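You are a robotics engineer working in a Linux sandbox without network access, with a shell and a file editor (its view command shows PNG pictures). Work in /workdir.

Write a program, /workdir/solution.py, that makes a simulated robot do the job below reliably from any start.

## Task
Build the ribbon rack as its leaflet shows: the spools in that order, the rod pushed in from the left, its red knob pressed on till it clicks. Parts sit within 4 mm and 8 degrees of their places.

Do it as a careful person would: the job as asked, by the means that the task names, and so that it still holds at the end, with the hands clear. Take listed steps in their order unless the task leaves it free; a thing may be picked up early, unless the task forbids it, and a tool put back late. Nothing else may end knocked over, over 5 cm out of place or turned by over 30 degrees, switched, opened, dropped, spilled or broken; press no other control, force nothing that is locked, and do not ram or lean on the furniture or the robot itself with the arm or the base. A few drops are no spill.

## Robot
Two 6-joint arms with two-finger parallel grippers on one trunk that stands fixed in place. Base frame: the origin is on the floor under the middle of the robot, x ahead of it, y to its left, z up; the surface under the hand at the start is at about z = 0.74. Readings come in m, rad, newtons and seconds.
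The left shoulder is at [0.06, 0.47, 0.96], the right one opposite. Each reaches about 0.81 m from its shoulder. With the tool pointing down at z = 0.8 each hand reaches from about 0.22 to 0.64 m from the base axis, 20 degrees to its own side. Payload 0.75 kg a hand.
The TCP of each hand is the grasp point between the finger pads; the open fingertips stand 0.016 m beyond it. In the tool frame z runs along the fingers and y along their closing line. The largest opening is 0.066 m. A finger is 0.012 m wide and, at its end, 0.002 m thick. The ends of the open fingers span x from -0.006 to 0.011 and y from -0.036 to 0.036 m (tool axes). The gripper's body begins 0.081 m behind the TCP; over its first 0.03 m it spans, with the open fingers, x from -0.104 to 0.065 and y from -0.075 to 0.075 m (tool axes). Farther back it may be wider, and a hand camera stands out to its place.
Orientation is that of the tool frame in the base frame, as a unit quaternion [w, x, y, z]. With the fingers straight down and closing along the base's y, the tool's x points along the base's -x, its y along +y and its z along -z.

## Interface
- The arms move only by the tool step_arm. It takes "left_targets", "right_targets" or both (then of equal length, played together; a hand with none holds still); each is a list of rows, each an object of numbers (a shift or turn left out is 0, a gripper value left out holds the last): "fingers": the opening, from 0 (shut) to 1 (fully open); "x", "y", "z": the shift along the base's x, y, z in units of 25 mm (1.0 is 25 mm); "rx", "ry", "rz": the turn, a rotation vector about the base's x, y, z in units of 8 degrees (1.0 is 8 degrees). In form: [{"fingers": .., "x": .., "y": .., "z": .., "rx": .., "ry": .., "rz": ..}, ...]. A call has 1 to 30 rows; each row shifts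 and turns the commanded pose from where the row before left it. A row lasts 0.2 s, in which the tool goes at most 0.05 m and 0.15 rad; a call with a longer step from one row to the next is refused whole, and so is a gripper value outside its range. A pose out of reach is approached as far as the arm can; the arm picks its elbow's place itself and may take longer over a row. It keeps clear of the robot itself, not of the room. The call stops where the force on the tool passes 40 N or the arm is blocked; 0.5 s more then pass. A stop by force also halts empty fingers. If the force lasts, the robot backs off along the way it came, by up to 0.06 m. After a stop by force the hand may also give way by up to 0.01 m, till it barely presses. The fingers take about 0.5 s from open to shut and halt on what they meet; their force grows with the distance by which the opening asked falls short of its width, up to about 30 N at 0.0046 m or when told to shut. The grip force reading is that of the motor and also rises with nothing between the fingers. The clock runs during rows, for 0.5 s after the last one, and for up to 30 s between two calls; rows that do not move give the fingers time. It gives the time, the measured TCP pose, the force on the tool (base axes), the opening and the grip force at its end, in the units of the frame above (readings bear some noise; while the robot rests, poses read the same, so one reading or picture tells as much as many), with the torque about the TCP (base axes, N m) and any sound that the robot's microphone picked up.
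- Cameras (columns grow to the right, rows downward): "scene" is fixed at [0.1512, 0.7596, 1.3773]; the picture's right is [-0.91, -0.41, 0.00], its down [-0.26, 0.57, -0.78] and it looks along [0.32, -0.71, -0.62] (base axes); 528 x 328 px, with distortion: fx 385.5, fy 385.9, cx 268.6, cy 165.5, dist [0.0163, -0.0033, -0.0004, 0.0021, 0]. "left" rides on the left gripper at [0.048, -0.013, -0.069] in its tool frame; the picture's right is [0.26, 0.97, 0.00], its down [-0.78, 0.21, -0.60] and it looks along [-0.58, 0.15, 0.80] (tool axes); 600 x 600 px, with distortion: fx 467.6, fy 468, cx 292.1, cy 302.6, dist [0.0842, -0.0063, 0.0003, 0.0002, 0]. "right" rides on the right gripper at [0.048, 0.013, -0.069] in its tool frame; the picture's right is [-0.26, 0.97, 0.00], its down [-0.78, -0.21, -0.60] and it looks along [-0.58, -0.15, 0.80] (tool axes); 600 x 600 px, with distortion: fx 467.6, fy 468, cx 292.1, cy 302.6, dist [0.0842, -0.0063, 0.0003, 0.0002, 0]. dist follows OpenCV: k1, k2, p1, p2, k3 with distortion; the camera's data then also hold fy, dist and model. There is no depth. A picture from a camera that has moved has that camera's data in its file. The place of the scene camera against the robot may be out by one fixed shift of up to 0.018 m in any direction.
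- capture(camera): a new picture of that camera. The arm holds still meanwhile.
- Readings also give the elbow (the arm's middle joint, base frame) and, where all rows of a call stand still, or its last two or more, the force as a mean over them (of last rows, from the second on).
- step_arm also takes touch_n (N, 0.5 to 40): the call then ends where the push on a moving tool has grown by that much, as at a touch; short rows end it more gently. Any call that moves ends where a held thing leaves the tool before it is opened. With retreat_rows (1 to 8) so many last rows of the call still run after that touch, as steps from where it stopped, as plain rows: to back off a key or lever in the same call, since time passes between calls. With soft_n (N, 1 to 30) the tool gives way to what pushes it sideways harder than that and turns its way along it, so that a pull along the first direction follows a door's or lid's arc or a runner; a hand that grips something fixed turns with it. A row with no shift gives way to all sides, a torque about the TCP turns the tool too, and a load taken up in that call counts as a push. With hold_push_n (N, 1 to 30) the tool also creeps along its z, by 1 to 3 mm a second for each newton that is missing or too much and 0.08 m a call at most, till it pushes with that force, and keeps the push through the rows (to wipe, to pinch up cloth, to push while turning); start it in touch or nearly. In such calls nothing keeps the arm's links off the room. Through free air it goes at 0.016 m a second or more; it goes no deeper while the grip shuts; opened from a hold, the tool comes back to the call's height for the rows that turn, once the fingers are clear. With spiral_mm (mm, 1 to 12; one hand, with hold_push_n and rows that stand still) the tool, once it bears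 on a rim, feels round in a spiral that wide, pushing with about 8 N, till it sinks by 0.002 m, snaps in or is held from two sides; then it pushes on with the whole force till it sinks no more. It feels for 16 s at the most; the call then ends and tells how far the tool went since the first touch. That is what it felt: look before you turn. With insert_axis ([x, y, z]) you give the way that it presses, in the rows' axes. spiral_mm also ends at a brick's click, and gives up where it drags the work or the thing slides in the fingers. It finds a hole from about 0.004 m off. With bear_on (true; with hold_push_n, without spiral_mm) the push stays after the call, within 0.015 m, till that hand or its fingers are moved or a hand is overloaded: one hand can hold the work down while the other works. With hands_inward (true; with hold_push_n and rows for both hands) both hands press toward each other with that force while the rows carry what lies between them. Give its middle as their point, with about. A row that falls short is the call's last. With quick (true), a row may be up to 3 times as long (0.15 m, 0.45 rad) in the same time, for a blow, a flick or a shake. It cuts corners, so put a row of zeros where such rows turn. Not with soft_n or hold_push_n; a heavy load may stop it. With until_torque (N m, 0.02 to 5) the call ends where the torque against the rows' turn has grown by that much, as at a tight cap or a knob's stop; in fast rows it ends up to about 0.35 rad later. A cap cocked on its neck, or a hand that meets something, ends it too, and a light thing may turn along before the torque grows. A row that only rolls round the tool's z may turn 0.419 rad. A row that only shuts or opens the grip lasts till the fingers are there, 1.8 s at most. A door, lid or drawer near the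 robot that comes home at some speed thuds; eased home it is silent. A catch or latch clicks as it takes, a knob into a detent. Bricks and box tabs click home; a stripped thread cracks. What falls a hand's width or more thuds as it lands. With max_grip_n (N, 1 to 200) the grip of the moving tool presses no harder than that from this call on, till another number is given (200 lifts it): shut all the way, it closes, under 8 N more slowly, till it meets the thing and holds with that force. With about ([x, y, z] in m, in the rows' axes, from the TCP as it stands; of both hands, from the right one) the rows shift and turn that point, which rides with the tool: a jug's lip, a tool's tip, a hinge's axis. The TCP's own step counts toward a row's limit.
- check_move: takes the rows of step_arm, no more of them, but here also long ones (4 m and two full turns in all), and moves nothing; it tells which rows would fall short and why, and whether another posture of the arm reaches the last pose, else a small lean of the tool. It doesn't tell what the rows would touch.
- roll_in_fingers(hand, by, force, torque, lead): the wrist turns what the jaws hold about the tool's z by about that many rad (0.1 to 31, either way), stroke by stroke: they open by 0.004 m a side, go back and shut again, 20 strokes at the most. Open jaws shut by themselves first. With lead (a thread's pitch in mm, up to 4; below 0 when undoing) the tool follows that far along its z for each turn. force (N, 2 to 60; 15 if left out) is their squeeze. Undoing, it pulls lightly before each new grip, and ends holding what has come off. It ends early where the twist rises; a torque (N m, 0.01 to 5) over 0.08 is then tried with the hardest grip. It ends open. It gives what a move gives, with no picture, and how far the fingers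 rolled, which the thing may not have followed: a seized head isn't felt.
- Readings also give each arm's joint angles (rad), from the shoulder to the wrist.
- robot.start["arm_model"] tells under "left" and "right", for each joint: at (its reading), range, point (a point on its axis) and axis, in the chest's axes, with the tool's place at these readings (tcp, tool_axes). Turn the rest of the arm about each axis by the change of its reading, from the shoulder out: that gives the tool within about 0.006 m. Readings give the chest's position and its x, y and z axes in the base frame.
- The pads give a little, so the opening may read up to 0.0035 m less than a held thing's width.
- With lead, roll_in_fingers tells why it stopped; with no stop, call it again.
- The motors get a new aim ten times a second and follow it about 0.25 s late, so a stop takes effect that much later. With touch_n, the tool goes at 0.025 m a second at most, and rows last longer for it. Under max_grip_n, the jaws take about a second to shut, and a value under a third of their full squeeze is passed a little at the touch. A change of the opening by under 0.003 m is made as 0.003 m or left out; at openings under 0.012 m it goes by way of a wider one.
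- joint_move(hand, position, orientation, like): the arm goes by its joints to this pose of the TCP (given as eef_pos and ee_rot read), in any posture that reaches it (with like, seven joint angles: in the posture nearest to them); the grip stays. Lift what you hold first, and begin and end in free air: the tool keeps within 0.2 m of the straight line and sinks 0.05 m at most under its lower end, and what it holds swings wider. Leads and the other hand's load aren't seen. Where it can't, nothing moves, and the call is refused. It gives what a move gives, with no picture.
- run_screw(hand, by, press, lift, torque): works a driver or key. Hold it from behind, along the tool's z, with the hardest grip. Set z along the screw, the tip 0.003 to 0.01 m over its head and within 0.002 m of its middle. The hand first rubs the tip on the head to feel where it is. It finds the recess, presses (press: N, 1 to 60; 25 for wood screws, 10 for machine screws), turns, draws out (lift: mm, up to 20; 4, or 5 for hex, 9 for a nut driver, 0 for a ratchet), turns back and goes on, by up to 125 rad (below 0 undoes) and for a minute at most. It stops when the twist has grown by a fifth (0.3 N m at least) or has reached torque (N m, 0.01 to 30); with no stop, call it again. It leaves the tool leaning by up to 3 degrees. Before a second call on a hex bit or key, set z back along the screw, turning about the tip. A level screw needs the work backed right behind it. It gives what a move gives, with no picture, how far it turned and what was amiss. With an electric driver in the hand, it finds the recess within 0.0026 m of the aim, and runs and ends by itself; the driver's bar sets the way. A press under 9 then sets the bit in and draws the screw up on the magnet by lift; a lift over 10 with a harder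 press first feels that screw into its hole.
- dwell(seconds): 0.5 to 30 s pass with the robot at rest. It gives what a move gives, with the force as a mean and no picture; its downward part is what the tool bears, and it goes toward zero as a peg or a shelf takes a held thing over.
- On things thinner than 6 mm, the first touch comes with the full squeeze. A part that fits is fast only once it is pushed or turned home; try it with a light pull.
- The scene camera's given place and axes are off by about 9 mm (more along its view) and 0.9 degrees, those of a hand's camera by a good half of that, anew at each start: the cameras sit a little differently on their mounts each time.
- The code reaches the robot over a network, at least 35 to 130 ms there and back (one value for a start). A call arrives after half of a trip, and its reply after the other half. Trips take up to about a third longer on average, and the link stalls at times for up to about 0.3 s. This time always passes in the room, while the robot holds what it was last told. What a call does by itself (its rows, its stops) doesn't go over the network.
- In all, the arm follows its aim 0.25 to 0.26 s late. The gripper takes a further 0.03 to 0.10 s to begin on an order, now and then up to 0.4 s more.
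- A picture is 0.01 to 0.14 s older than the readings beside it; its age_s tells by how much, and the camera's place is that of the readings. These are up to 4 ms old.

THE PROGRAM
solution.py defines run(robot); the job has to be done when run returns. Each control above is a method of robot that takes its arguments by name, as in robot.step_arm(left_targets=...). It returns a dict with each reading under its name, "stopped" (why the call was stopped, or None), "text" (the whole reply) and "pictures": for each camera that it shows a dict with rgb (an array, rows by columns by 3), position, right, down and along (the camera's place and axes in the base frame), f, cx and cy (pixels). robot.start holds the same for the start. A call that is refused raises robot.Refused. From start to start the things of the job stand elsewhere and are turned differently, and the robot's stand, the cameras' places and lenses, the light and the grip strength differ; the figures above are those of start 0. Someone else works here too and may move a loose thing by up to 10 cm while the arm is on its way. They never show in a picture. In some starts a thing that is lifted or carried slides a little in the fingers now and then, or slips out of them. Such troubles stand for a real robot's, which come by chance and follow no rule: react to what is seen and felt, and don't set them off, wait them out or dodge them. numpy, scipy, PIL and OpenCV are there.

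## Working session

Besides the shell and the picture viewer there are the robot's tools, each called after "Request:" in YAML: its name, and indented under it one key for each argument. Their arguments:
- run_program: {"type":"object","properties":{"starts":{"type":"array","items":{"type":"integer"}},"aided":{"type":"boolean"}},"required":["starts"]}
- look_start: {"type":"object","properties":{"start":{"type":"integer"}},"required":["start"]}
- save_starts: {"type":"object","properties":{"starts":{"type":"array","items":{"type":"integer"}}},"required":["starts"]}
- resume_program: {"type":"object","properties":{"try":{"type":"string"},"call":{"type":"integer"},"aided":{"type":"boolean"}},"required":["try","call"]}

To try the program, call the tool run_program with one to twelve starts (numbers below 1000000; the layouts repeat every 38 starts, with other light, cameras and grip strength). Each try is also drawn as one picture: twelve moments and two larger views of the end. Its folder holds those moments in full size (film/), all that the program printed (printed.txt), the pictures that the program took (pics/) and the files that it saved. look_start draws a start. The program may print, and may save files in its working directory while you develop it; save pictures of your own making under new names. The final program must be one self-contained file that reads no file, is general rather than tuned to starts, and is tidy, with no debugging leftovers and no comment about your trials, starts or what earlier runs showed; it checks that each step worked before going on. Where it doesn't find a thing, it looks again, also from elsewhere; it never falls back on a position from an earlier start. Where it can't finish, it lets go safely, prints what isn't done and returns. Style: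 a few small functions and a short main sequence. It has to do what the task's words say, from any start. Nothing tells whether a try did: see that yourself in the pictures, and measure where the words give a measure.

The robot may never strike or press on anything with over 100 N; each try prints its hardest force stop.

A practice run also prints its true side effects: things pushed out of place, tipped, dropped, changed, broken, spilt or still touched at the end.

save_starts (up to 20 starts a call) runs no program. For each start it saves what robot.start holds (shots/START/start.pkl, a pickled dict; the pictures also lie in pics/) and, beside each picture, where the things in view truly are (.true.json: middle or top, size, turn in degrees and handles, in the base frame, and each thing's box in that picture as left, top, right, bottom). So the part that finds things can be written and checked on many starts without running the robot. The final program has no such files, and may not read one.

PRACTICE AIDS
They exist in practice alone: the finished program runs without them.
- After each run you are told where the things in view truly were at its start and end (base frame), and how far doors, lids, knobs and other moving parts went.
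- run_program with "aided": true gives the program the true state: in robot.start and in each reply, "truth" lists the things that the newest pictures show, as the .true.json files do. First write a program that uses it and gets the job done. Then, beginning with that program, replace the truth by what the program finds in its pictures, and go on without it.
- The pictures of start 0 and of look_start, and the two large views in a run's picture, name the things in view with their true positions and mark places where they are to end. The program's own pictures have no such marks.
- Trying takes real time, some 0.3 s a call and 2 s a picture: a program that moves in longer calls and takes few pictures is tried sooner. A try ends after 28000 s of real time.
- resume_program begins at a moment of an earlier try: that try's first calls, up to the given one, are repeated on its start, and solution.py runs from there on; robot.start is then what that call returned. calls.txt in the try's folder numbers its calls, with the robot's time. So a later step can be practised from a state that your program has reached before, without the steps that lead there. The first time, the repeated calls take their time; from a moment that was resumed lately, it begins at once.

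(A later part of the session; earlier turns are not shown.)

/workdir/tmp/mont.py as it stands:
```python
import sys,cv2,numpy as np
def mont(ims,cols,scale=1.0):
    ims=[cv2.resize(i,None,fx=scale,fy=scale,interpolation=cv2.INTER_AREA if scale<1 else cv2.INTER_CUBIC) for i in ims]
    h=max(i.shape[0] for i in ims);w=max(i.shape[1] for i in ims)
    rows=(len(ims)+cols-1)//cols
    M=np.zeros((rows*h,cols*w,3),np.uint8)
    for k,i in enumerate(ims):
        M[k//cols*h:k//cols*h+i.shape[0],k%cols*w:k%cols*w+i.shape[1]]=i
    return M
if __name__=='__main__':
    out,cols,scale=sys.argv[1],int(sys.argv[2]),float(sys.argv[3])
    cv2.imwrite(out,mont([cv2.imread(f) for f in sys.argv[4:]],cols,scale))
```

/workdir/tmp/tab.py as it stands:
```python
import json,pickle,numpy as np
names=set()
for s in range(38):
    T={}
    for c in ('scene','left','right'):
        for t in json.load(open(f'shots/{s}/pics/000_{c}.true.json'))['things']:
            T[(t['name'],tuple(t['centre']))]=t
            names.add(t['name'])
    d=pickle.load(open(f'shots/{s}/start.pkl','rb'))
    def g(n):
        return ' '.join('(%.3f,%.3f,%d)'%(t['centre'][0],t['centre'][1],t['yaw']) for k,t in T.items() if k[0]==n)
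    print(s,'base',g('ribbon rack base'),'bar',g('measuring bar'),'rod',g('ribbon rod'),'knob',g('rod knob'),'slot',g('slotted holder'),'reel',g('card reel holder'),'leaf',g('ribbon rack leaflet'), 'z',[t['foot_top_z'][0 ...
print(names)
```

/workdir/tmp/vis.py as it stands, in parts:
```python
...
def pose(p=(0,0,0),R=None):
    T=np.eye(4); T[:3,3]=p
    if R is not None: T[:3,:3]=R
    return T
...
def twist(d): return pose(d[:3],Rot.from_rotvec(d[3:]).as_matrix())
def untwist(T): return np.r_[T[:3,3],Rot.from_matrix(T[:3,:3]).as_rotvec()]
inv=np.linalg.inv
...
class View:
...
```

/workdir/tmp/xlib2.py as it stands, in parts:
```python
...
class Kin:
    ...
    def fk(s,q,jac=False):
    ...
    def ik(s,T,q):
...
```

```bash
cd /workdir; cat tmp/show.py; cat tmp/basefit.py; python3 tmp/tab.py 2>/dev/null | head -50; ls shots/0 shots/0/pics; cat shots/0/pics/000_left.true.json | head -80
```

```text
import cv2,sys,pickle
sys.path.insert(0,'/workdir/tmp')
from mont import mont
L=pickle.load(open(sys.argv[1]+'/log.pkl','rb'))
idx=eval(sys.argv[2]); cols=int(sys.argv[3]); sc=float(sys.argv[4])
ims=[]
for i in idx:
    e=L[i]; im=e[2]['pictures'][e[1]]['rgb'][::-1,::-1,::-1].copy()
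    cv2.putText(im,f'{i} {e[0]}',(5,25),0,0.8,(255,255,255),2)
    ims.append(im)
cv2.imwrite('/workdir/tmp/a.png',mont(ims,cols,sc))
import sys,pickle
sys.path.insert(0,'/workdir/tmp')
from vis import *; from mont import mont
np.set_printoptions(precision=2,suppress=True,linewidth=200)
def base_model(p):
    S=[prism(rounded(-p['W'],p['W'],-108,108,p['r']),2,p['z0'],p['h'])]
    for k in range(-2,3):
        y=k*p['pitch']; w=p['w']; c=p['c']; 
        S.append(prism([(y-w,p['h']),(y+w,p['h']),(y+w,p['ch']),(y+c,p['H']),(y-c,p['H']),(y-w,p['ch'])],0,p['xc']-p['dl'],p['xc']+p['dl']))
    for sg in (-1,1):
        S.append(prism(ring(p['rr'],16,c=(p['xc']+sg*p['rx'],p['rz'])),1,-72,72))
    M=[]
    for sg in (-1,1):
        M.append(([(x,y,p['h']) for x,y in rect(p['sx']-p['sl'],p['sx']+p['sl'],sg*p['sy']-p['sw'],sg*p['sy']+p['sw'])],(0,0,1)))
    return S,M
p=dict(W=58,r=8,z0=0,h=20,pitch=36,w=6.5,c=2.5,ch=38,H=44,xc=18,dl=24,rr=4,rx=15,rz=24,sx=18,sl=24,sy=87,sw=7)
views=[]
for run,ids,B in (('006_start8',list(range(10))+[22,23,24,25],(0.393,-0.055)),('005_start1',range(9),(0.493,-0.055))):
    L=pickle.load(open(f'/workdir/runs/{run}/log.pkl','rb'))
    for i in ids:
        e=L[i]; v=View(e[2]['pictures'][e[1]]); v.run=run;v.i=i; v.W=pose((*B,0.74)); v.O=inv(v.T)@v.W; v.rd=e[3]; v.h=e[1]; views.append(v)
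if __name__=='__main__':
    sh=Shape(*base_model(p))
    ims=[draw(v,[(sh,v.O,(0,0,255))]) for v in views[:14]]
    cv2.imwrite('/workdir/tmp/a.png',mont(ims[:6]+ims[10:13],3,0.9))
0 base (0.493,0.095,-90) bar (0.370,0.050,111) rod (0.302,0.311,82) knob (0.452,0.240,175) slot (0.343,-0.168,-60) reel (0.449,-0.150,-93) leaf  z [0.74]
1 base (0.493,-0.055,-90) bar (0.341,-0.069,61) rod (0.303,0.163,103) knob (0.496,0.127,135) slot (0.368,-0.314,-78) reel (0.485,-0.298,-90) leaf (0.695,-0.159,-91) z [0.74]
2 base (0.443,0.095,-90) bar (0.285,0.011,122) rod (0.285,0.347,96) knob (0.300,0.196,-169) slot (0.312,-0.148,-77) reel (0.488,-0.117,-91) leaf (0.671,0.235,-104) z [0.74]
3 base (0.493,-0.005,-90) bar (0.289,-0.074,-91) rod (0.333,0.172,86) knob (0.397,0.179,-178) slot (0.426,-0.187,-118) reel (0.548,-0.230,-92) leaf (0.732,0.030,-82) z [0.74]
4 base (0.443,-0.005,-90) bar (0.313,-0.019,-114) rod (0.281,0.213,76) knob (0.401,0.202,170) slot (0.378,-0.237,-92) reel (0.490,-0.239,-80) leaf  z [0.74]
5 base (0.443,0.045,-90) bar (0.286,0.012,49) rod (0.264,0.262,101) knob (0.298,0.126,169) slot (0.274,-0.190,-91) reel (0.456,-0.171,-65) leaf (0.655,0.101,-90) z [0.74]
6 base (0.443,-0.055,-90) bar (0.301,-0.117,-71) rod (0.273,0.161,99) knob (0.340,0.070,123) slot (0.310,-0.327,-98) reel (0.444,-0.271,-76) leaf (0.669,-0.092,-88) z [0.74]
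7 base (0.493,-0.055,-90) bar (0.616,-0.161,-99) rod (0.417,0.208,127) knob (0.324,0.002,171) slot (0.349,-0.228,-86) reel (0.495,-0.276,-115) leaf (0.770,-0.085,-86) z [0.74]
8 base (0.393,-0.055,-90) bar (0.267,-0.145,-68) rod (0.222,0.138,102) knob (0.412,0.145,125) slot (0.317,-0.319,-83) reel (0.455,-0.254,-82) leaf (0.679,-0.031,-86) z [0.74]
9 base (0.493,0.145,-90) bar (0.297,0.188,-86) rod (0.348,0.326,90) knob (0.383,0.156,152) slot (0.411,-0.104,-126) reel (0.546,-0.104,-103) leaf (0.750,0.236,-102) z [0.74]
10 base (0.493,-0.005,-90) bar (0.399,-0.029,-84) rod (0.307,0.153,107) knob (0.427,0.137,138) slot (0.347,-0.263,-112) reel (0.510,-0.236,-120) leaf (0.757,0.044,-101) z [0.74]
11 base (0.443,0.095,-90) bar (0.306,0.062,-77) rod (0.288,0.286,90) knob (0.422,0.257,122) slot (0.399,-0.157,-107) reel (0.533,-0.124,-89) leaf  z [0.74]
12 base (0.493,0.095,-90) bar (0.299,0.072,-86) rod (0.312,0.310,102) knob (0.509,0.271,171) slot (0.329,-0.126,-87) reel (0.490,-0.142,-100) leaf  z [0.74]
13 base (0.443,-0.055,-90) bar (0.369,-0.381,178) rod (0.265,0.035,112) knob (0.361,0.085,128) slot (0.269,-0.293,-99) reel (0.524,-0.276,-106) leaf  z [0.74]
14 base (0.443,-0.005,-90) bar (0.298,-0.070,-95) rod (0.243,0.217,84) knob (0.343,0.045,177) slot (0.401,-0.269,-81) reel (0.517,-0.241,-102) leaf (0.687,0.074,-99) z [0.74]
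15 base (0.443,0.145,-90) bar (0.290,0.070,-114) rod (0.276,0.348,89) knob (0.441,0.301,173) slot (0.349,-0.116,-71) reel (0.491,-0.060,-97) leaf (0.667,0.048,-93) z [0.74]
16 base (0.393,-0.005,-90) bar (0.246,-0.015,-56) rod (0.259,0.200,92) knob (0.356,0.192,170) slot (0.307,-0.263,-55) reel (0.529,-0.206,-107) leaf (0.624,0.135,-72) z [0.74]
17 base (0.493,-0.005,-90) bar (0.366,-0.059,-110) rod (0.306,0.164,98) knob (0.459,0.166,119) slot (0.351,-0.228,-75) reel (0.577,-0.253,-83) leaf  z [0.74]
18 base (0.443,-0.005,-90) bar (0.266,-0.086,-117) rod (0.282,0.198,80) knob (0.406,0.155,133) slot (0.350,-0.266,-95) reel (0.458,-0.250,-97) leaf (0.699,0.058,-95) z [0.74]
19 base (0.393,-0.005,-90) bar (0.244,-0.025,126) rod (0.221,0.218,96) knob (0.293,0.150,125) slot (0.300,-0.244,-64) reel (0.448,-0.235,-109) leaf (0.661,-0.044,-77) z [0.74]
20 base (0.493,-0.055,-90) bar (0.351,-0.075,-104) rod (0.309,0.179,104) knob (0.484,0.119,-172) slot (0.391,-0.277,-101) reel (0.573,-0.304,-69) leaf  z [0.74]
21 base (0.443,0.045,-90) bar (0.270,0.006,59) rod (0.300,0.222,94) knob (0.372,0.188,146) slot (0.320,-0.220,-104) reel (0.454,-0.193,-106) leaf (0.695,-0.054,-83) z [0.74]
22 base (0.443,-0.055,-90) bar (0.314,-0.091,-82) rod (0.254,0.162,86) knob (0.447,0.135,162) slot (0.308,-0.335,-91) reel (0.606,-0.245,-109) leaf (0.707,0.087,-101) z [0.74]
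23 base (0.443,-0.005,-90) bar (0.297,-0.111,-58) rod (0.277,0.178,70) knob (0.356,0.009,152) slot (0.376,-0.278,-76) reel (0.469,-0.232,-89) leaf (0.659,0.085,-88) z [0.74]
24 base (0.493,-0.005,-90) bar (0.322,-0.056,-60) rod (0.332,0.210,79) knob (0.459,0.193,-176) slot (0.424,-0.276,-102) reel (0.530,-0.222,-82) leaf (0.735,-0.048,-88) z [0.74]
25 base (0.443,0.145,-90) bar (0.245,0.226,-97) rod (0.292,0.340,89) knob (0.292,0.169,173) slot (0.312,-0.016,-114) reel (0.430,-0.081,-79) leaf (0.673,0.068,-86) z [0.74]
26 base (0.493,0.095,-90) bar (0.321,0.003,-86) rod (0.321,0.273,98) knob (0.400,0.182,174) slot (0.437,-0.125,-114) reel  leaf  z [0.74]
27 base (0.443,0.145,-90) bar (0.292,0.099,-133) rod (0.238,0.351,87) knob (0.294,0.277,136) slot (0.317,-0.112,-87) reel (0.450,-0.080,-107) leaf (0.691,0.187,-103) z [0.74]
28 base (0.393,0.095,-90) bar (0.218,0.047,-102) rod (0.233,0.324,104) knob (0.298,0.252,154) slot (0.321,-0.118,-83) reel (0.530,-0.137,-60) leaf (0.647,0.185,-99) z [0.74]
29 base (0.443,0.045,-90) bar (0.285,-0.028,-127) rod (0.274,0.271,99) knob (0.359,0.233,140) slot (0.315,-0.200,-76) reel (0.526,-0.196,-73) leaf  z [0.74]
30 base (0.443,0.045,-90) bar (0.315,-0.005,79) rod (0.279,0.252,112) knob (0.242,0.089,149) slot (0.367,-0.206,-73) reel (0.495,-0.176,-114) leaf  z [0.74]
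31 base (0.543,0.045,-90) bar (0.366,0.010,99) rod (0.371,0.251,103) knob (0.449,0.227,-175) slot (0.408,-0.186,-93) reel (0.540,-0.200,-58) leaf  z [0.74]
32 base (0.393,0.045,-90) bar (0.239,0.027,-99) rod (0.265,0.262,91) knob (0.424,0.223,138) slot (0.346,-0.143,-116) reel (0.479,-0.191,-92) leaf (0.654,-0.046,-84) z [0.74]
33 base (0.393,0.045,-90) bar (0.258,0.019,84) rod (0.250,0.284,81) knob (0.439,0.213,118) slot (0.282,-0.198,-97) reel (0.424,-0.176,-103) leaf (0.640,0.071,-77) z [0.74]
34 base (0.443,0.095,-90) bar (0.299,0.090,59) rod (0.270,0.304,88) knob (0.447,0.244,160) slot (0.282,-0.066,-83) reel (0.579,-0.008,-86) leaf  z [0.74]
35 base (0.443,0.045,-90) bar (0.340,0.056,-89) rod (0.281,0.239,86) knob (0.378,0.237,164) slot (0.294,-0.218,-89) reel (0.417,-0.168,-85) leaf  z [0.74]
36 base (0.443,0.045,-90) bar (0.301,-0.021,127) rod (0.259,0.253,93) knob (0.332,0.153,123) slot (0.338,-0.198,-92) reel (0.435,-0.161,-95) leaf (0.750,-0.039,-98) z [0.74]
37 base (0.543,0.045,-90) bar (0.351,0.190,96) rod (0.398,0.248,93) knob (0.418,0.094,158) slot (0.400,-0.156,-101) reel (0.571,-0.201,-108) leaf  z [0.74]
{'spool pin', 'cone holder', 'ribbon spool', 'ribbon rod', 'slotted holder', 'ribbon rack leaflet', 'pin holder', 'measuring bar', 'end plate', 'card reel holder', 'ribbon rack base', 'rod knob'}
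shots/0:
pics
start.pkl

shots/0/pics:
000_left.json
000_left.png
000_left.true.json
000_right.json
000_right.png
000_right.true.json
000_scene.json
000_scene.png
000_scene.true.json
{"time_s": 0.0, "things": [{"name": "end plate", "centre": [0.315, -0.157, 0.779], "size": [0.01, 0.093, 0.07], "yaw": -60.0, "tilt": 0, "foot_top_z": [0.744, 0.814]}, {"name": "end plate", "centre": [0.339, -0.198, 0.779], "size": [0.01, 0.093, 0.07], "yaw": -60.0, "tilt": 0, "foot_top_z": [0.744, 0.814]}, {"name": "measuring bar", "centre": [0.37, 0.05, 0.749], "size": [0.2, 0.01, 0.018], "yaw": 111.0, "tilt": 0, "foot_top_z": [0.74, 0.758], "box": [-16, 22, 308, 83]}, {"name": "ribbon spool", "centre": [0.448, -0.168, 0.771], "size": [0.053, 0.053, 0.02], "yaw": 177.0, "tilt": 90, "foot_top_z": [0.744, 0.797]}, {"name": "ribbon spool", "centre": [0.452, -0.096, 0.771], "size": [0.053, 0.053, 0.02], "yaw": 177.0, "tilt": 90, "foot_top_z": [0.744, 0.797]}, {"name": "ribbon spool", "centre": [0.446, -0.204, 0.771], "size": [0.053, 0.053, 0.02], "yaw": 177.0, "tilt": 90, "foot_top_z": [0.744, 0.797]}, {"name": "ribbon spool", "centre": [0.45, -0.132, 0.771], "size": [0.053, 0.053, 0.02], "yaw": 177.0, "tilt": 90, "foot_top_z": [0.744, 0.797]}, {"name": "ribbon rod", "centre": [0.302, 0.311, 0.748], "size": [0.022, 0.022, 0.21], "yaw": 82.0, "tilt": 92, "foot_top_z": [0.733, 0.763], "box": [423, -18, 612, 108]}, {"name": "rod knob", "centre": [0.452, 0.24, 0.751], "size": [0.022, 0.022, 0.02], "yaw": 175.0, "tilt": 90, "foot_top_z": [0.74, 0.762], "box": [358, 220, 387, 249]}, {"name": "slotted holder", "centre": [0.343, -0.168, 0.75], "size": [0.09, 0.08, 0.02], "yaw": -60.0, "tilt": 0, "foot_top_z": [0.74, 0.76]}, {"name": "card reel holder", "centre": [0.449, -0.15, 0.751], "size": [0.14, 0.05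, 0.022], "yaw": -93.0, "tilt": 0, "foot_top_z": [0.74, 0.762]}, {"name": "ribbon rack base", "centre": [0.493, 0.095, 0.762], "size": [0.216, 0.116, 0.044], "yaw": -90.0, "tilt": 0, "foot_top_z": [0.74, 0.784], "box": [43, 126, 337, 320]}]}
```

View /workdir/start0/pics/000_scene.png

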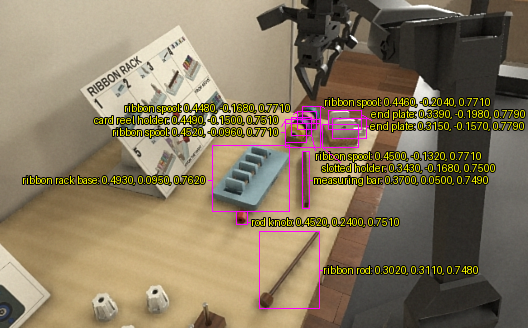

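```bash
cd /workdir; python3 tmp/show.py runs/006_start8 "[10,12,14,16,18,19,20,21,2]" 3 0.8; cp tmp/a.png tmp/b.png; python3 tmp/show.py runs/005_start1 "[9,10,11,19,20,21,23,24,25]" 3 0.8
```

```text
(no output)
```

View /workdir/tmp/b.png

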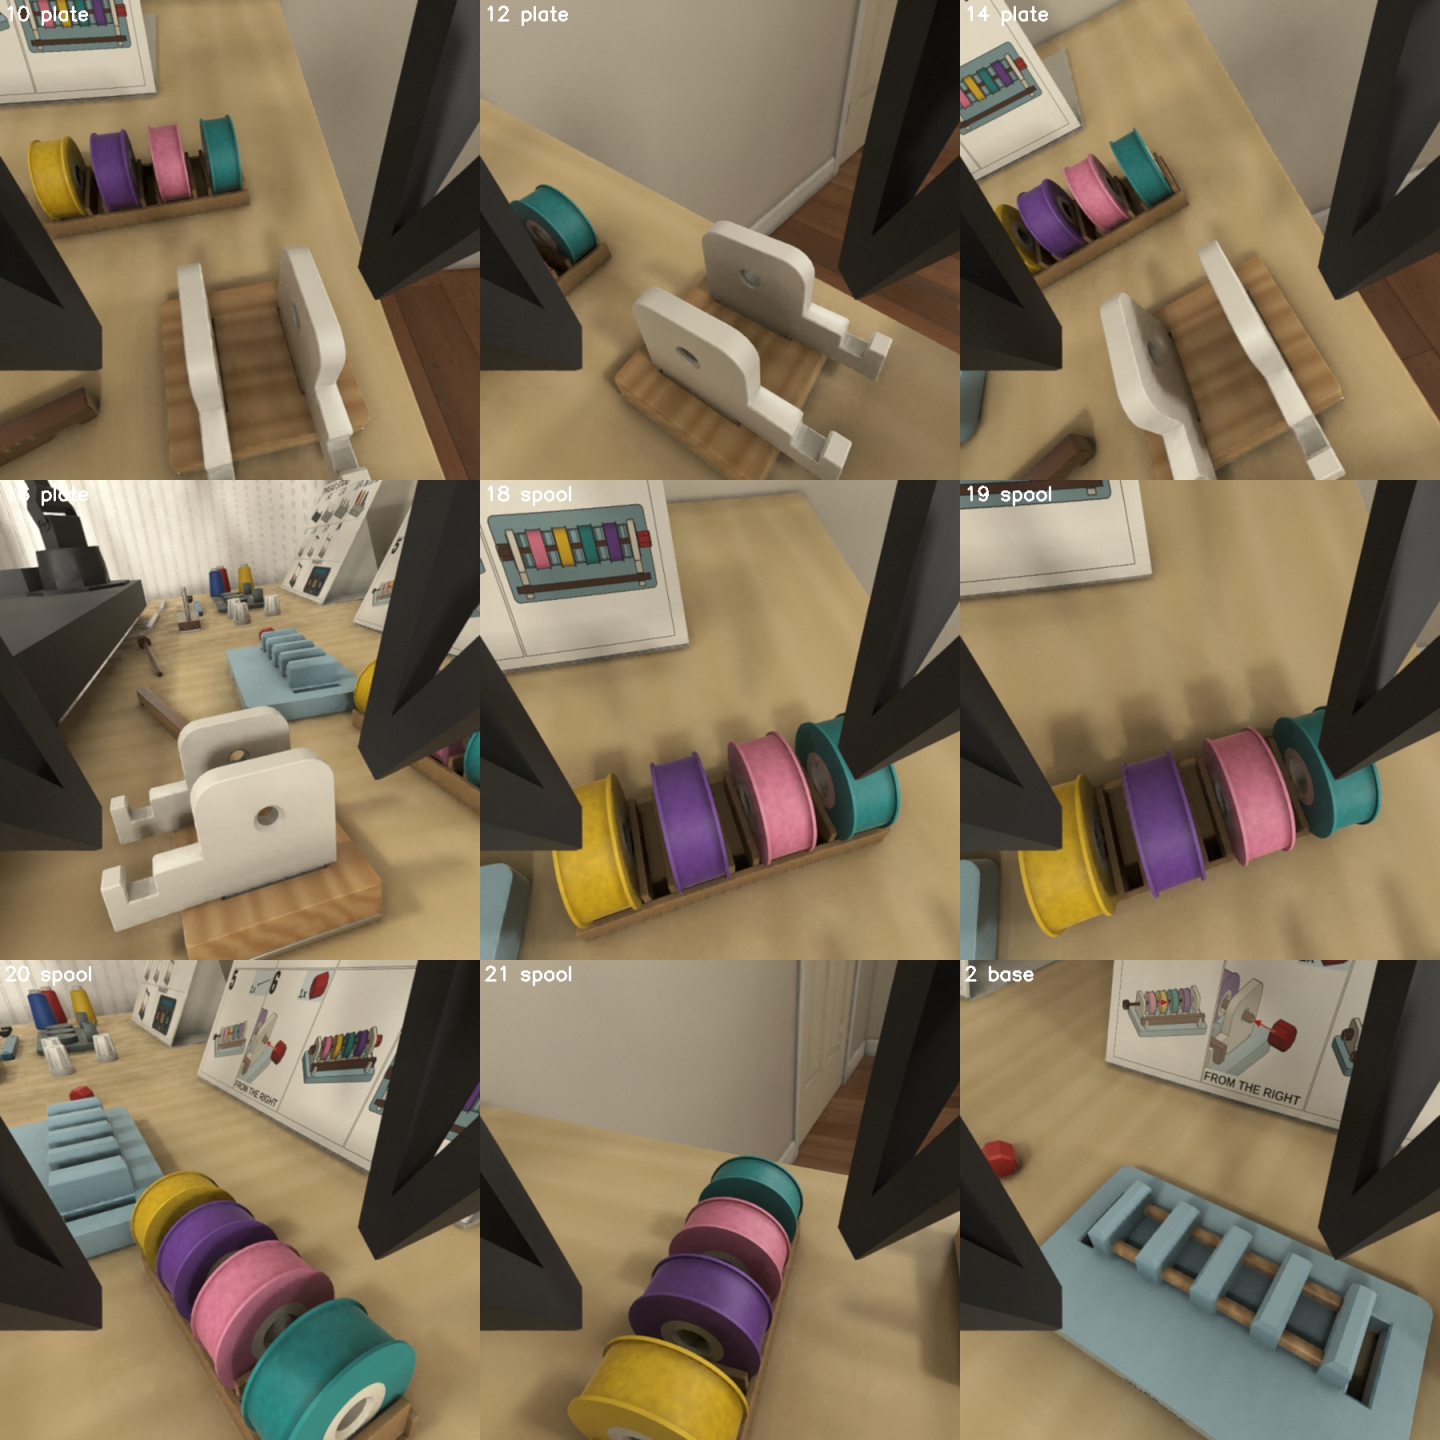

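View /workdir/tmp/a.png

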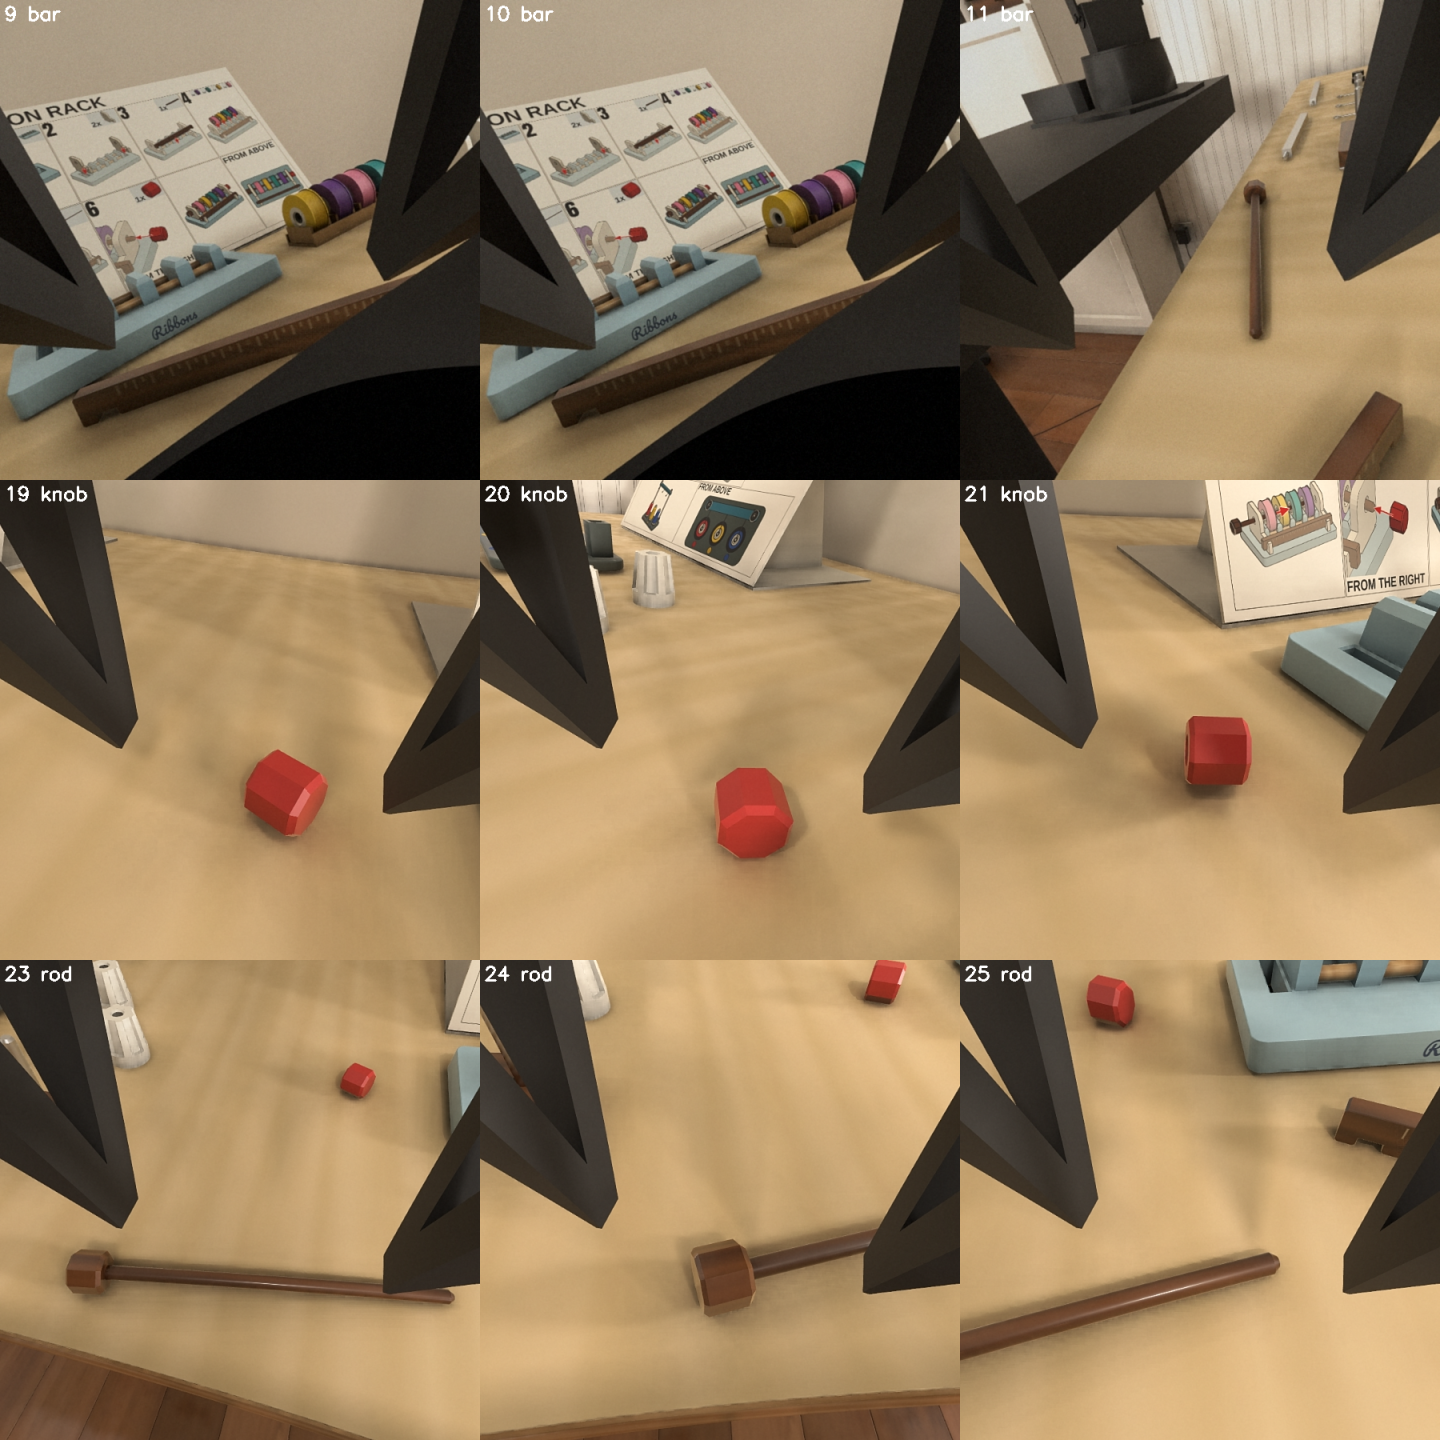

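```bash
cd /workdir; python3 tmp/show.py runs/007_start8 "[1,3,5,7,9,11,16,17,18,19,20,22]" 4 0.65
```

```text
(no output)
```

View /workdir/tmp/a.png

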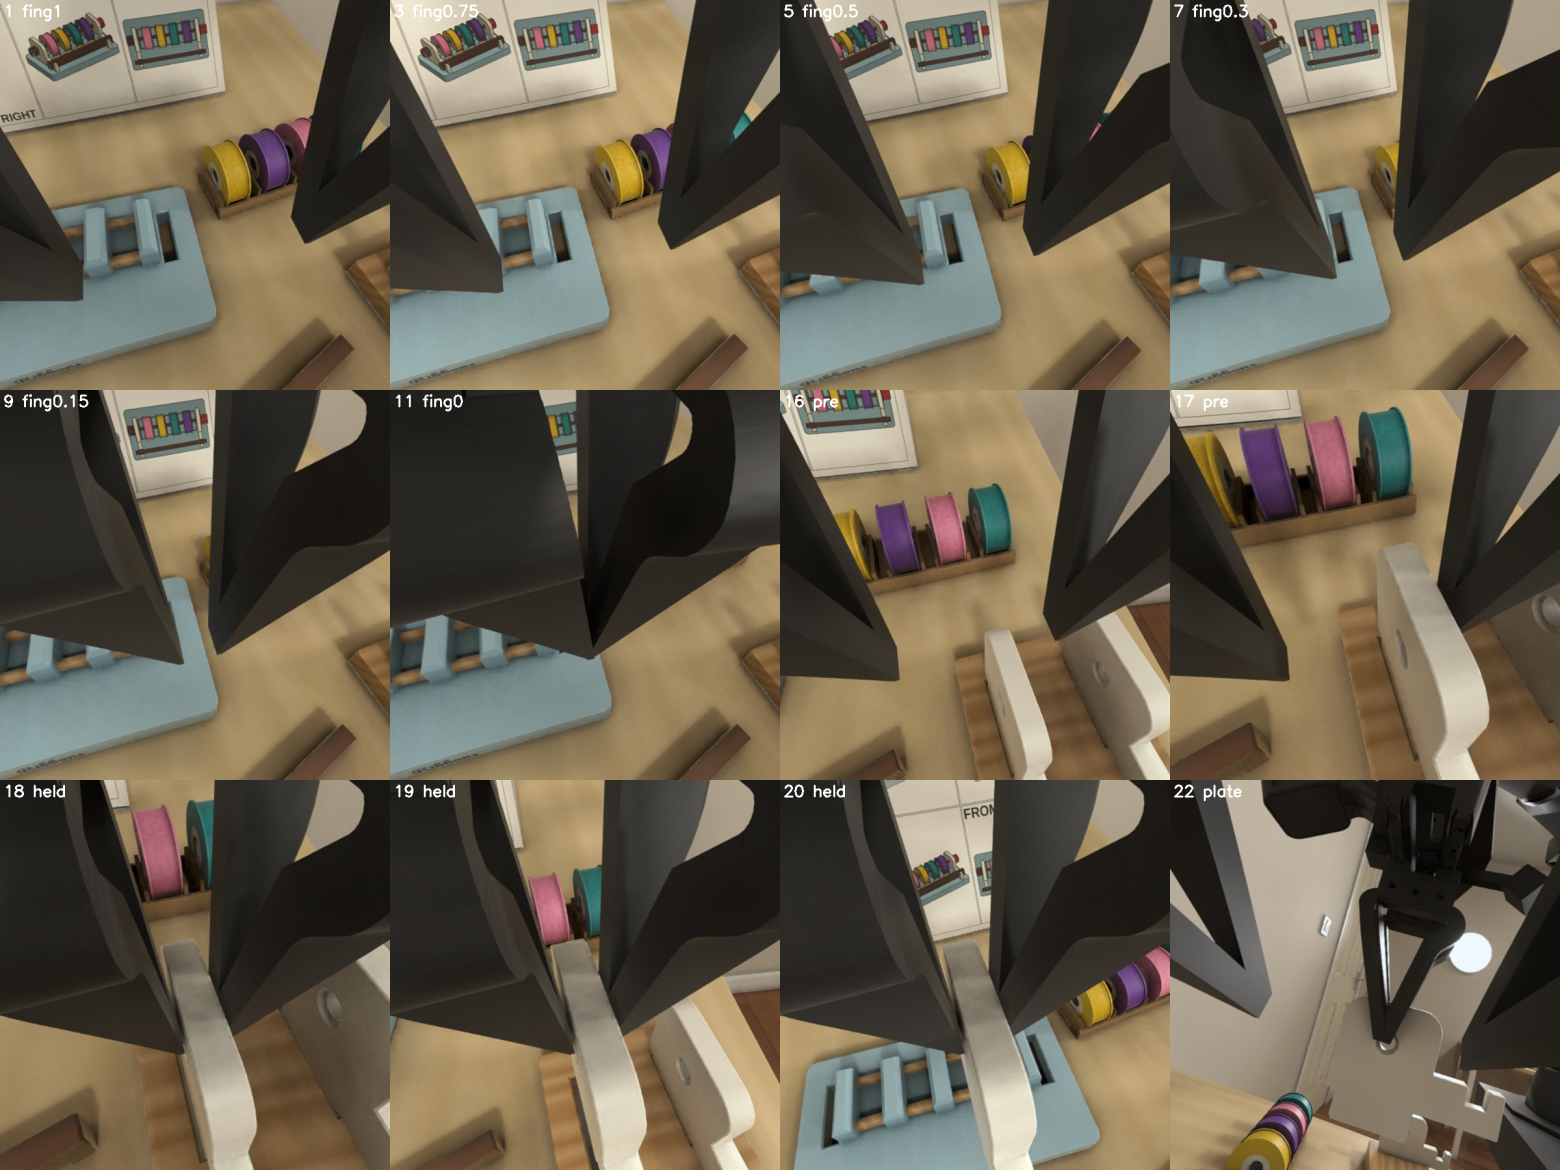

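```bash
cd /workdir/tmp; cat > armfit.py <<'E'
import pickle
from vis import *; from kin import Kin,J
from scipy.optimize import least_squares
np.set_printoptions(precision=2,suppress=True,linewidth=200)
p,rows=pickle.load(open('base_cal.pkl','rb'))
groups={}
for run,i,h,O,T,W,rd,q in rows: groups.setdefault((run,h),[]).append((i,O,T,W,rd,q))
def quatR(q): return Rot.from_quat([q[1],q[2],q[3],q[0]]).as_matrix()
for (run,h),g in groups.items():
    st=pickle.load(open(f'/workdir/runs/{run}/start.pkl','rb')) if run!='005_start1' else pickle.load(open('/workdir/shots/1/start.pkl','rb'))
    k=Kin(st,h)
    print(run,h,len(g))
    for i,O,T,W,rd,qq in g:
        q=np.array(rd[h+'_joint angles'])[J]
        tool=pose(rd[h+'_eef_pos'],quatR(rd[h+'_ee_rot']))
        M=inv(tool)@T
        true_cam=W@inv(O); true_tool=true_cam@inv(M)
        q2,e=k.ik(true_tool,q)
        print(i,'%.2f'%qq,'q',q,'dq deg',np.degrees(q2-q),'fk err',untwist(inv(tool)@k.fk(q))*1e3)
E
python3 armfit.py; python3 -c "
import pickle
s=pickle.load(open('/workdir/shots/1/start.pkl','rb')); print(s['arm_model']['right'])"
```

```text
006_start8 right 10
0 0.84 q [ 1.03  0.53  1.12 -0.01  1.5   1.02] dq deg [ 0.31 -0.98  1.66 -0.74 -3.07  0.08] fk err [ 0.82  0.29  0.51  0.05  1.97 -1.01]
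1 0.87 q [ 1.15  0.36  1.74 -0.36  0.87  1.1 ] dq deg [ 0.69 -0.46  0.44 -0.82 -2.31  0.58] fk err [ 0.22 -0.42  0.06 -0.36  0.99  1.96]
2 0.79 q [0.92 0.53 1.36 0.   1.26 0.14] dq deg [ 0.58 -0.27  0.63 -0.65 -3.08  0.41] fk err [ 0.09  0.66  0.05 -1.23  0.27 -0.64]
3 0.84 q [ 0.77  0.46  1.56  0.16  1.04 -0.87] dq deg [ 1.11 -0.22  0.49 -0.3  -3.28  0.57] fk err [ 0.38  0.2   0.4  -0.31 -0.35 -0.05]
4 0.80 q [0.77 0.33 1.81 0.44 0.75 0.48] dq deg [ 0.44 -0.49  1.22 -0.61 -3.29 -0.16] fk err [ 0.24  0.21  0.03 -0.55 -0.37  1.52]
5 0.60 q [0.67 0.82 1.14 0.21 1.47 0.62] dq deg [ 1.17  0.58 -0.78 -2.01 -0.91  1.86] fk err [-0.26 -0.43  0.15 -0.47  2.53  0.46]
6 0.87 q [ 0.84  0.52  1.7  -0.15  0.81  0.75] dq deg [ 0.61 -0.56  1.09 -1.24 -3.04  0.95] fk err [ 0.17 -0.05  0.02 -1.08  0.98 -1.34]
7 0.75 q [ 0.63  0.47  1.85  0.43  0.64 -1.09] dq deg [ 1.01 -0.34  0.53 -0.31 -3.15  0.56] fk err [-0.1   0.63  0.32 -1.38 -0.24 -2.31]
8 0.81 q [ 0.83  0.76  1.23 -0.14  1.37 -0.62] dq deg [ 0.95  0.03  0.42 -0.05 -3.2   0.48] fk err [0.66 0.12 0.15 0.53 2.03 0.58]
9 0.37 q [ 0.89  0.78  1.17 -0.01  1.21  0.88] dq deg [ 0.03  2.67 -7.2   0.45  7.97  2.06] fk err [ 0.42  0.1  -0.37 -1.08 -1.52 -0.48]
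006_start8 left 4
22 0.88 q [ 1.1   0.55  1.2  -0.06  1.25  0.43] dq deg [-1.62 -0.87 -0.52  4.96  0.81 -1.56] fk err [ 0.24  0.14 -0.28  0.7  -0.05  0.32]
23 0.93 q [ 0.83  0.54  1.4   0.3   0.98 -0.88] dq deg [-1.76 -1.21  0.31  4.99  0.82 -1.78] fk err [-0.23 -0.69  0.18 -0.53 -0.1   1.2 ]
24 0.87 q [0.84 0.52 1.48 0.53 0.89 0.38] dq deg [-2.07 -0.83 -0.34  5.04  1.12 -1.96] fk err [ 0.53  0.23  0.2  -0.64  2.43  0.6 ]
25 0.93 q [ 0.83  0.52  1.72  0.75  0.51 -1.17] dq deg [-1.62 -1.49  0.73  5.2   0.89 -2.14] fk err [ 0.22 -0.12  0.03  0.06  0.45 -1.58]
005_start1 right 9
0 0.87 q [ 0.85  0.89  0.6  -0.01  1.67  0.84] dq deg [ 1.2   1.46 -1.47 -3.65 -0.1   1.16] fk err [-0.08  0.13 -0.2   0.71 -0.28  0.2 ]
1 0.86 q [0.83 1.04 0.29 0.02 1.84 0.81] dq deg [ 1.2   2.36 -3.3  -3.66  0.93  1.19] fk err [-0.19  0.46 -0.2  -0.81 -1.09 -0.49]
2 0.52 q [ 1.19  0.39  1.92 -1.09  0.66  2.  ] dq deg [  6.25   2.55   1.66 -10.13   4.17  11.54] fk err [-0.48  0.26 -0.18  0.15 -0.07  0.17]
3 0.90 q [0.7  0.74 1.23 0.02 1.21 0.75] dq deg [ 1.13  0.83 -0.32 -3.72 -0.94  1.33] fk err [ 0.33  0.37 -0.02  1.96  1.22 -1.33]
4 0.92 q [ 0.87  0.47  1.84 -0.61  0.55  1.41] dq deg [ 1.08  1.07 -0.77 -3.68 -0.21  1.24] fk err [-0.88  0.26  0.07 -0.69 -1.85  0.76]
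5 0.44 q [ 0.44  0.44  1.95  1.06  0.63 -1.57] dq deg [-0.78 -1.6   3.97 -0.06 -0.13 -4.69] fk err [-0.46  0.14  0.36 -0.19 -0.01 -0.75]
6 0.53 q [ 0.22  0.62  1.94  1.39  1.   -2.19] dq deg [ 2.32 -0.97  2.47 -1.86 -1.46 -0.02] fk err [-0.37 -0.36 -0.06  2.88 -1.38 -0.97]
7 0.80 q [ 0.72  0.7   1.34  0.32  0.93 -0.79] dq deg [ 1.59  1.1  -0.99 -3.8  -0.36  1.85] fk err [-0.12 -0.26 -0.27  0.07  1.2   0.05]
8 0.36 q [ 0.93  1.14  0.46 -0.05  1.43  0.64] dq deg [  0.53   4.63 -17.78  -0.34  12.59  -0.23] fk err [ 0.61  0.48  0.01  1.24 -0.09  0.24]
{'at': [0.4688, -0.02461, 0.0, 1.81252, 0.00035, 1.37165, 0.46478], 'range': [[-3.05433, 3.05433], [-1.81514, 1.22173], [0.0, 0.0], [0.03491, 3.10669], [-3.05433, 3.05433], [-1.8326, 2.19911], [-3.05433, 3.05433]], 'point': [[0.06, -0.47, -0.0481], [0.06, -0.47, 0.0], [0.06, -0.47, 0.0], [0.1065, -0.4464, 0.3014], [0.2807, -0.3582, 0.2583], [0.3679, -0.3141, 0.2367], [0.3662, -0.3149, 0.132]], 'axis': [[0.0, 0.0, 1.0], [-0.4518, 0.8921, 0.0], [0.0, 0.0, 0.0], [-0.4518, 0.8921, 0.0], [0.8711, 0.4412, -0.2154], [-0.4518, 0.8921, 0.0003], [-0.0162, -0.0079, -0.9998]], 'slides': [False, False, False, False, False, False, False], 'tcp': [0.3647, -0.3156, 0.037], 'tool_axes': [[-0.9999, -0.0031, 0.0155], [-0.0033, 1.0, -0.0079], [-0.0154, -0.0079, -0.9999]]}
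```

```bash
cd /workdir/tmp; cat > armfit.py <<'E'
import pickle
from vis import *; from kin import Kin,J
from scipy.optimize import least_squares
np.set_printoptions(precision=2,suppress=True,linewidth=200)
p,rows=pickle.load(open('base_cal.pkl','rb'))
groups={}
for run,i,h,O,T,W,rd,q in rows:
    if q>0.7: groups.setdefault((run,h),[]).append((i,O,T,W,rd,q))
def quatR(q): return Rot.from_quat([q[1],q[2],q[3],q[0]]).as_matrix()
for (run,h),g in groups.items():
    st=pickle.load(open(f'/workdir/runs/{run}/start.pkl','rb')) if run!='005_start1' else pickle.load(open('/workdir/shots/1/start.pkl','rb'))
    k=Kin(st,h)
    D=[]
    for i,O,T,W,rd,qq in g:
        q=np.array(rd[h+'_joint angles'])[J]
        tool=pose(rd[h+'_eef_pos'],quatR(rd[h+'_ee_rot']))
        D.append((q,inv(tool)@T,O,W,T))
    M=D[0][1]
    def res(x,full=True):
        r=[]
        for q,_,O,W,T in D:
            q,_=k.ik(T@inv(M),q)
            C=k.fk(q+x[:6])@M@twist(x[6:12])
            e=untwist(inv(W)@C@O); r.append(e/np.r_[[.0005]*3,[.003]*3])
        if not full: return np.array(r)*np.r_[[.5]*3,[.003*57.3]*3]
        return np.r_[np.ravel(r),x[:6]/0.05,x[6:9]/0.005,x[9:12]/0.01]
    s=least_squares(res,np.zeros(12))
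    print(run,h,'off',np.degrees(s.x[:6]),'mount',s.x[6:9]*1e3,np.degrees(s.x[9:]))
    print(res(s.x,False))
E
python3 armfit.py
```

```text
006_start8 right off [ 0.91 -0.82  1.33 -0.35 -2.87  0.44] mount [ 0.74 -2.25  3.82] [ 0.45  0.15 -0.08]
[[ 0.46  1.36 -0.19 -0.09 -0.16  0.09]
 [ 0.69 -1.3  -1.46 -0.03 -0.06  0.27]
 [-0.    0.25 -0.01 -0.08 -0.09  0.13]
 [-0.46 -0.52  0.19 -0.11  0.14 -0.08]
 [-0.62 -0.07 -0.46 -0.18  0.23 -0.18]
 [ 0.16  0.62  0.12  0.02  0.1   0.08]
 [-0.16  0.2   0.28 -0.    0.11 -0.15]
 [ 1.04  0.37  1.47  0.   -0.23  0.15]]
006_start8 left off [-1.38 -0.54 -0.05  4.35  0.39 -1.15] mount [ 0.63 -3.62 -3.89] [ 0.04  0.44 -0.26]
[[-0.11  0.1  -0.31  0.16 -0.15 -0.01]
 [-0.4  -0.21  0.3   0.24  0.19 -0.04]
 [-0.19 -0.11  0.36  0.09 -0.36  0.26]
 [ 0.72 -0.02 -0.13  0.16  0.08 -0.07]]
005_start1 right off [ 1.22  0.58 -0.35 -3.41 -0.33  1.2 ] mount [-1.04  0.22  3.18] [ 0.15  0.11 -0.04]
[[-0.26 -0.6   0.12  0.05  0.08 -0.  ]
 [ 0.54 -0.21  0.33  0.02  0.02  0.12]
 [-0.12  0.16 -0.37 -0.05  0.23 -0.03]
 [-0.14  0.61  0.26  0.11  0.09 -0.02]
 [-0.06 -0.08 -0.31  0.32  0.   -0.01]]
```

```bash
cd /workdir/tmp; cat > f1.py <<'E'
import pickle
from vis import *; from mont import mont
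L=pickle.load(open('/workdir/runs/007_start8/log.pkl','rb'))
ims=[]
for i in (1,5,7,9,11,0):
    e=L[i]; v=View(e[2]['pictures'][e[1]]); print(i,e[1],e[3][e[1]+'_opening'])
    im=(255*(v.rgb[...,::-1]/255.)**0.45).astype(np.uint8).copy()
    for k in range(0,600,100): cv2.line(im,(k,0),(k,6),(0,0,255)); cv2.line(im,(0,k),(6,k),(0,0,255))
    ims.append(im)
cv2.imwrite('a.png',mont(ims,3,1))
E
python3 f1.py
```

```text
1 right 0.0661
5 right 0.033
7 right 0.0199
9 right 0.0101
11 right 0.0
0 left 0.0661
```

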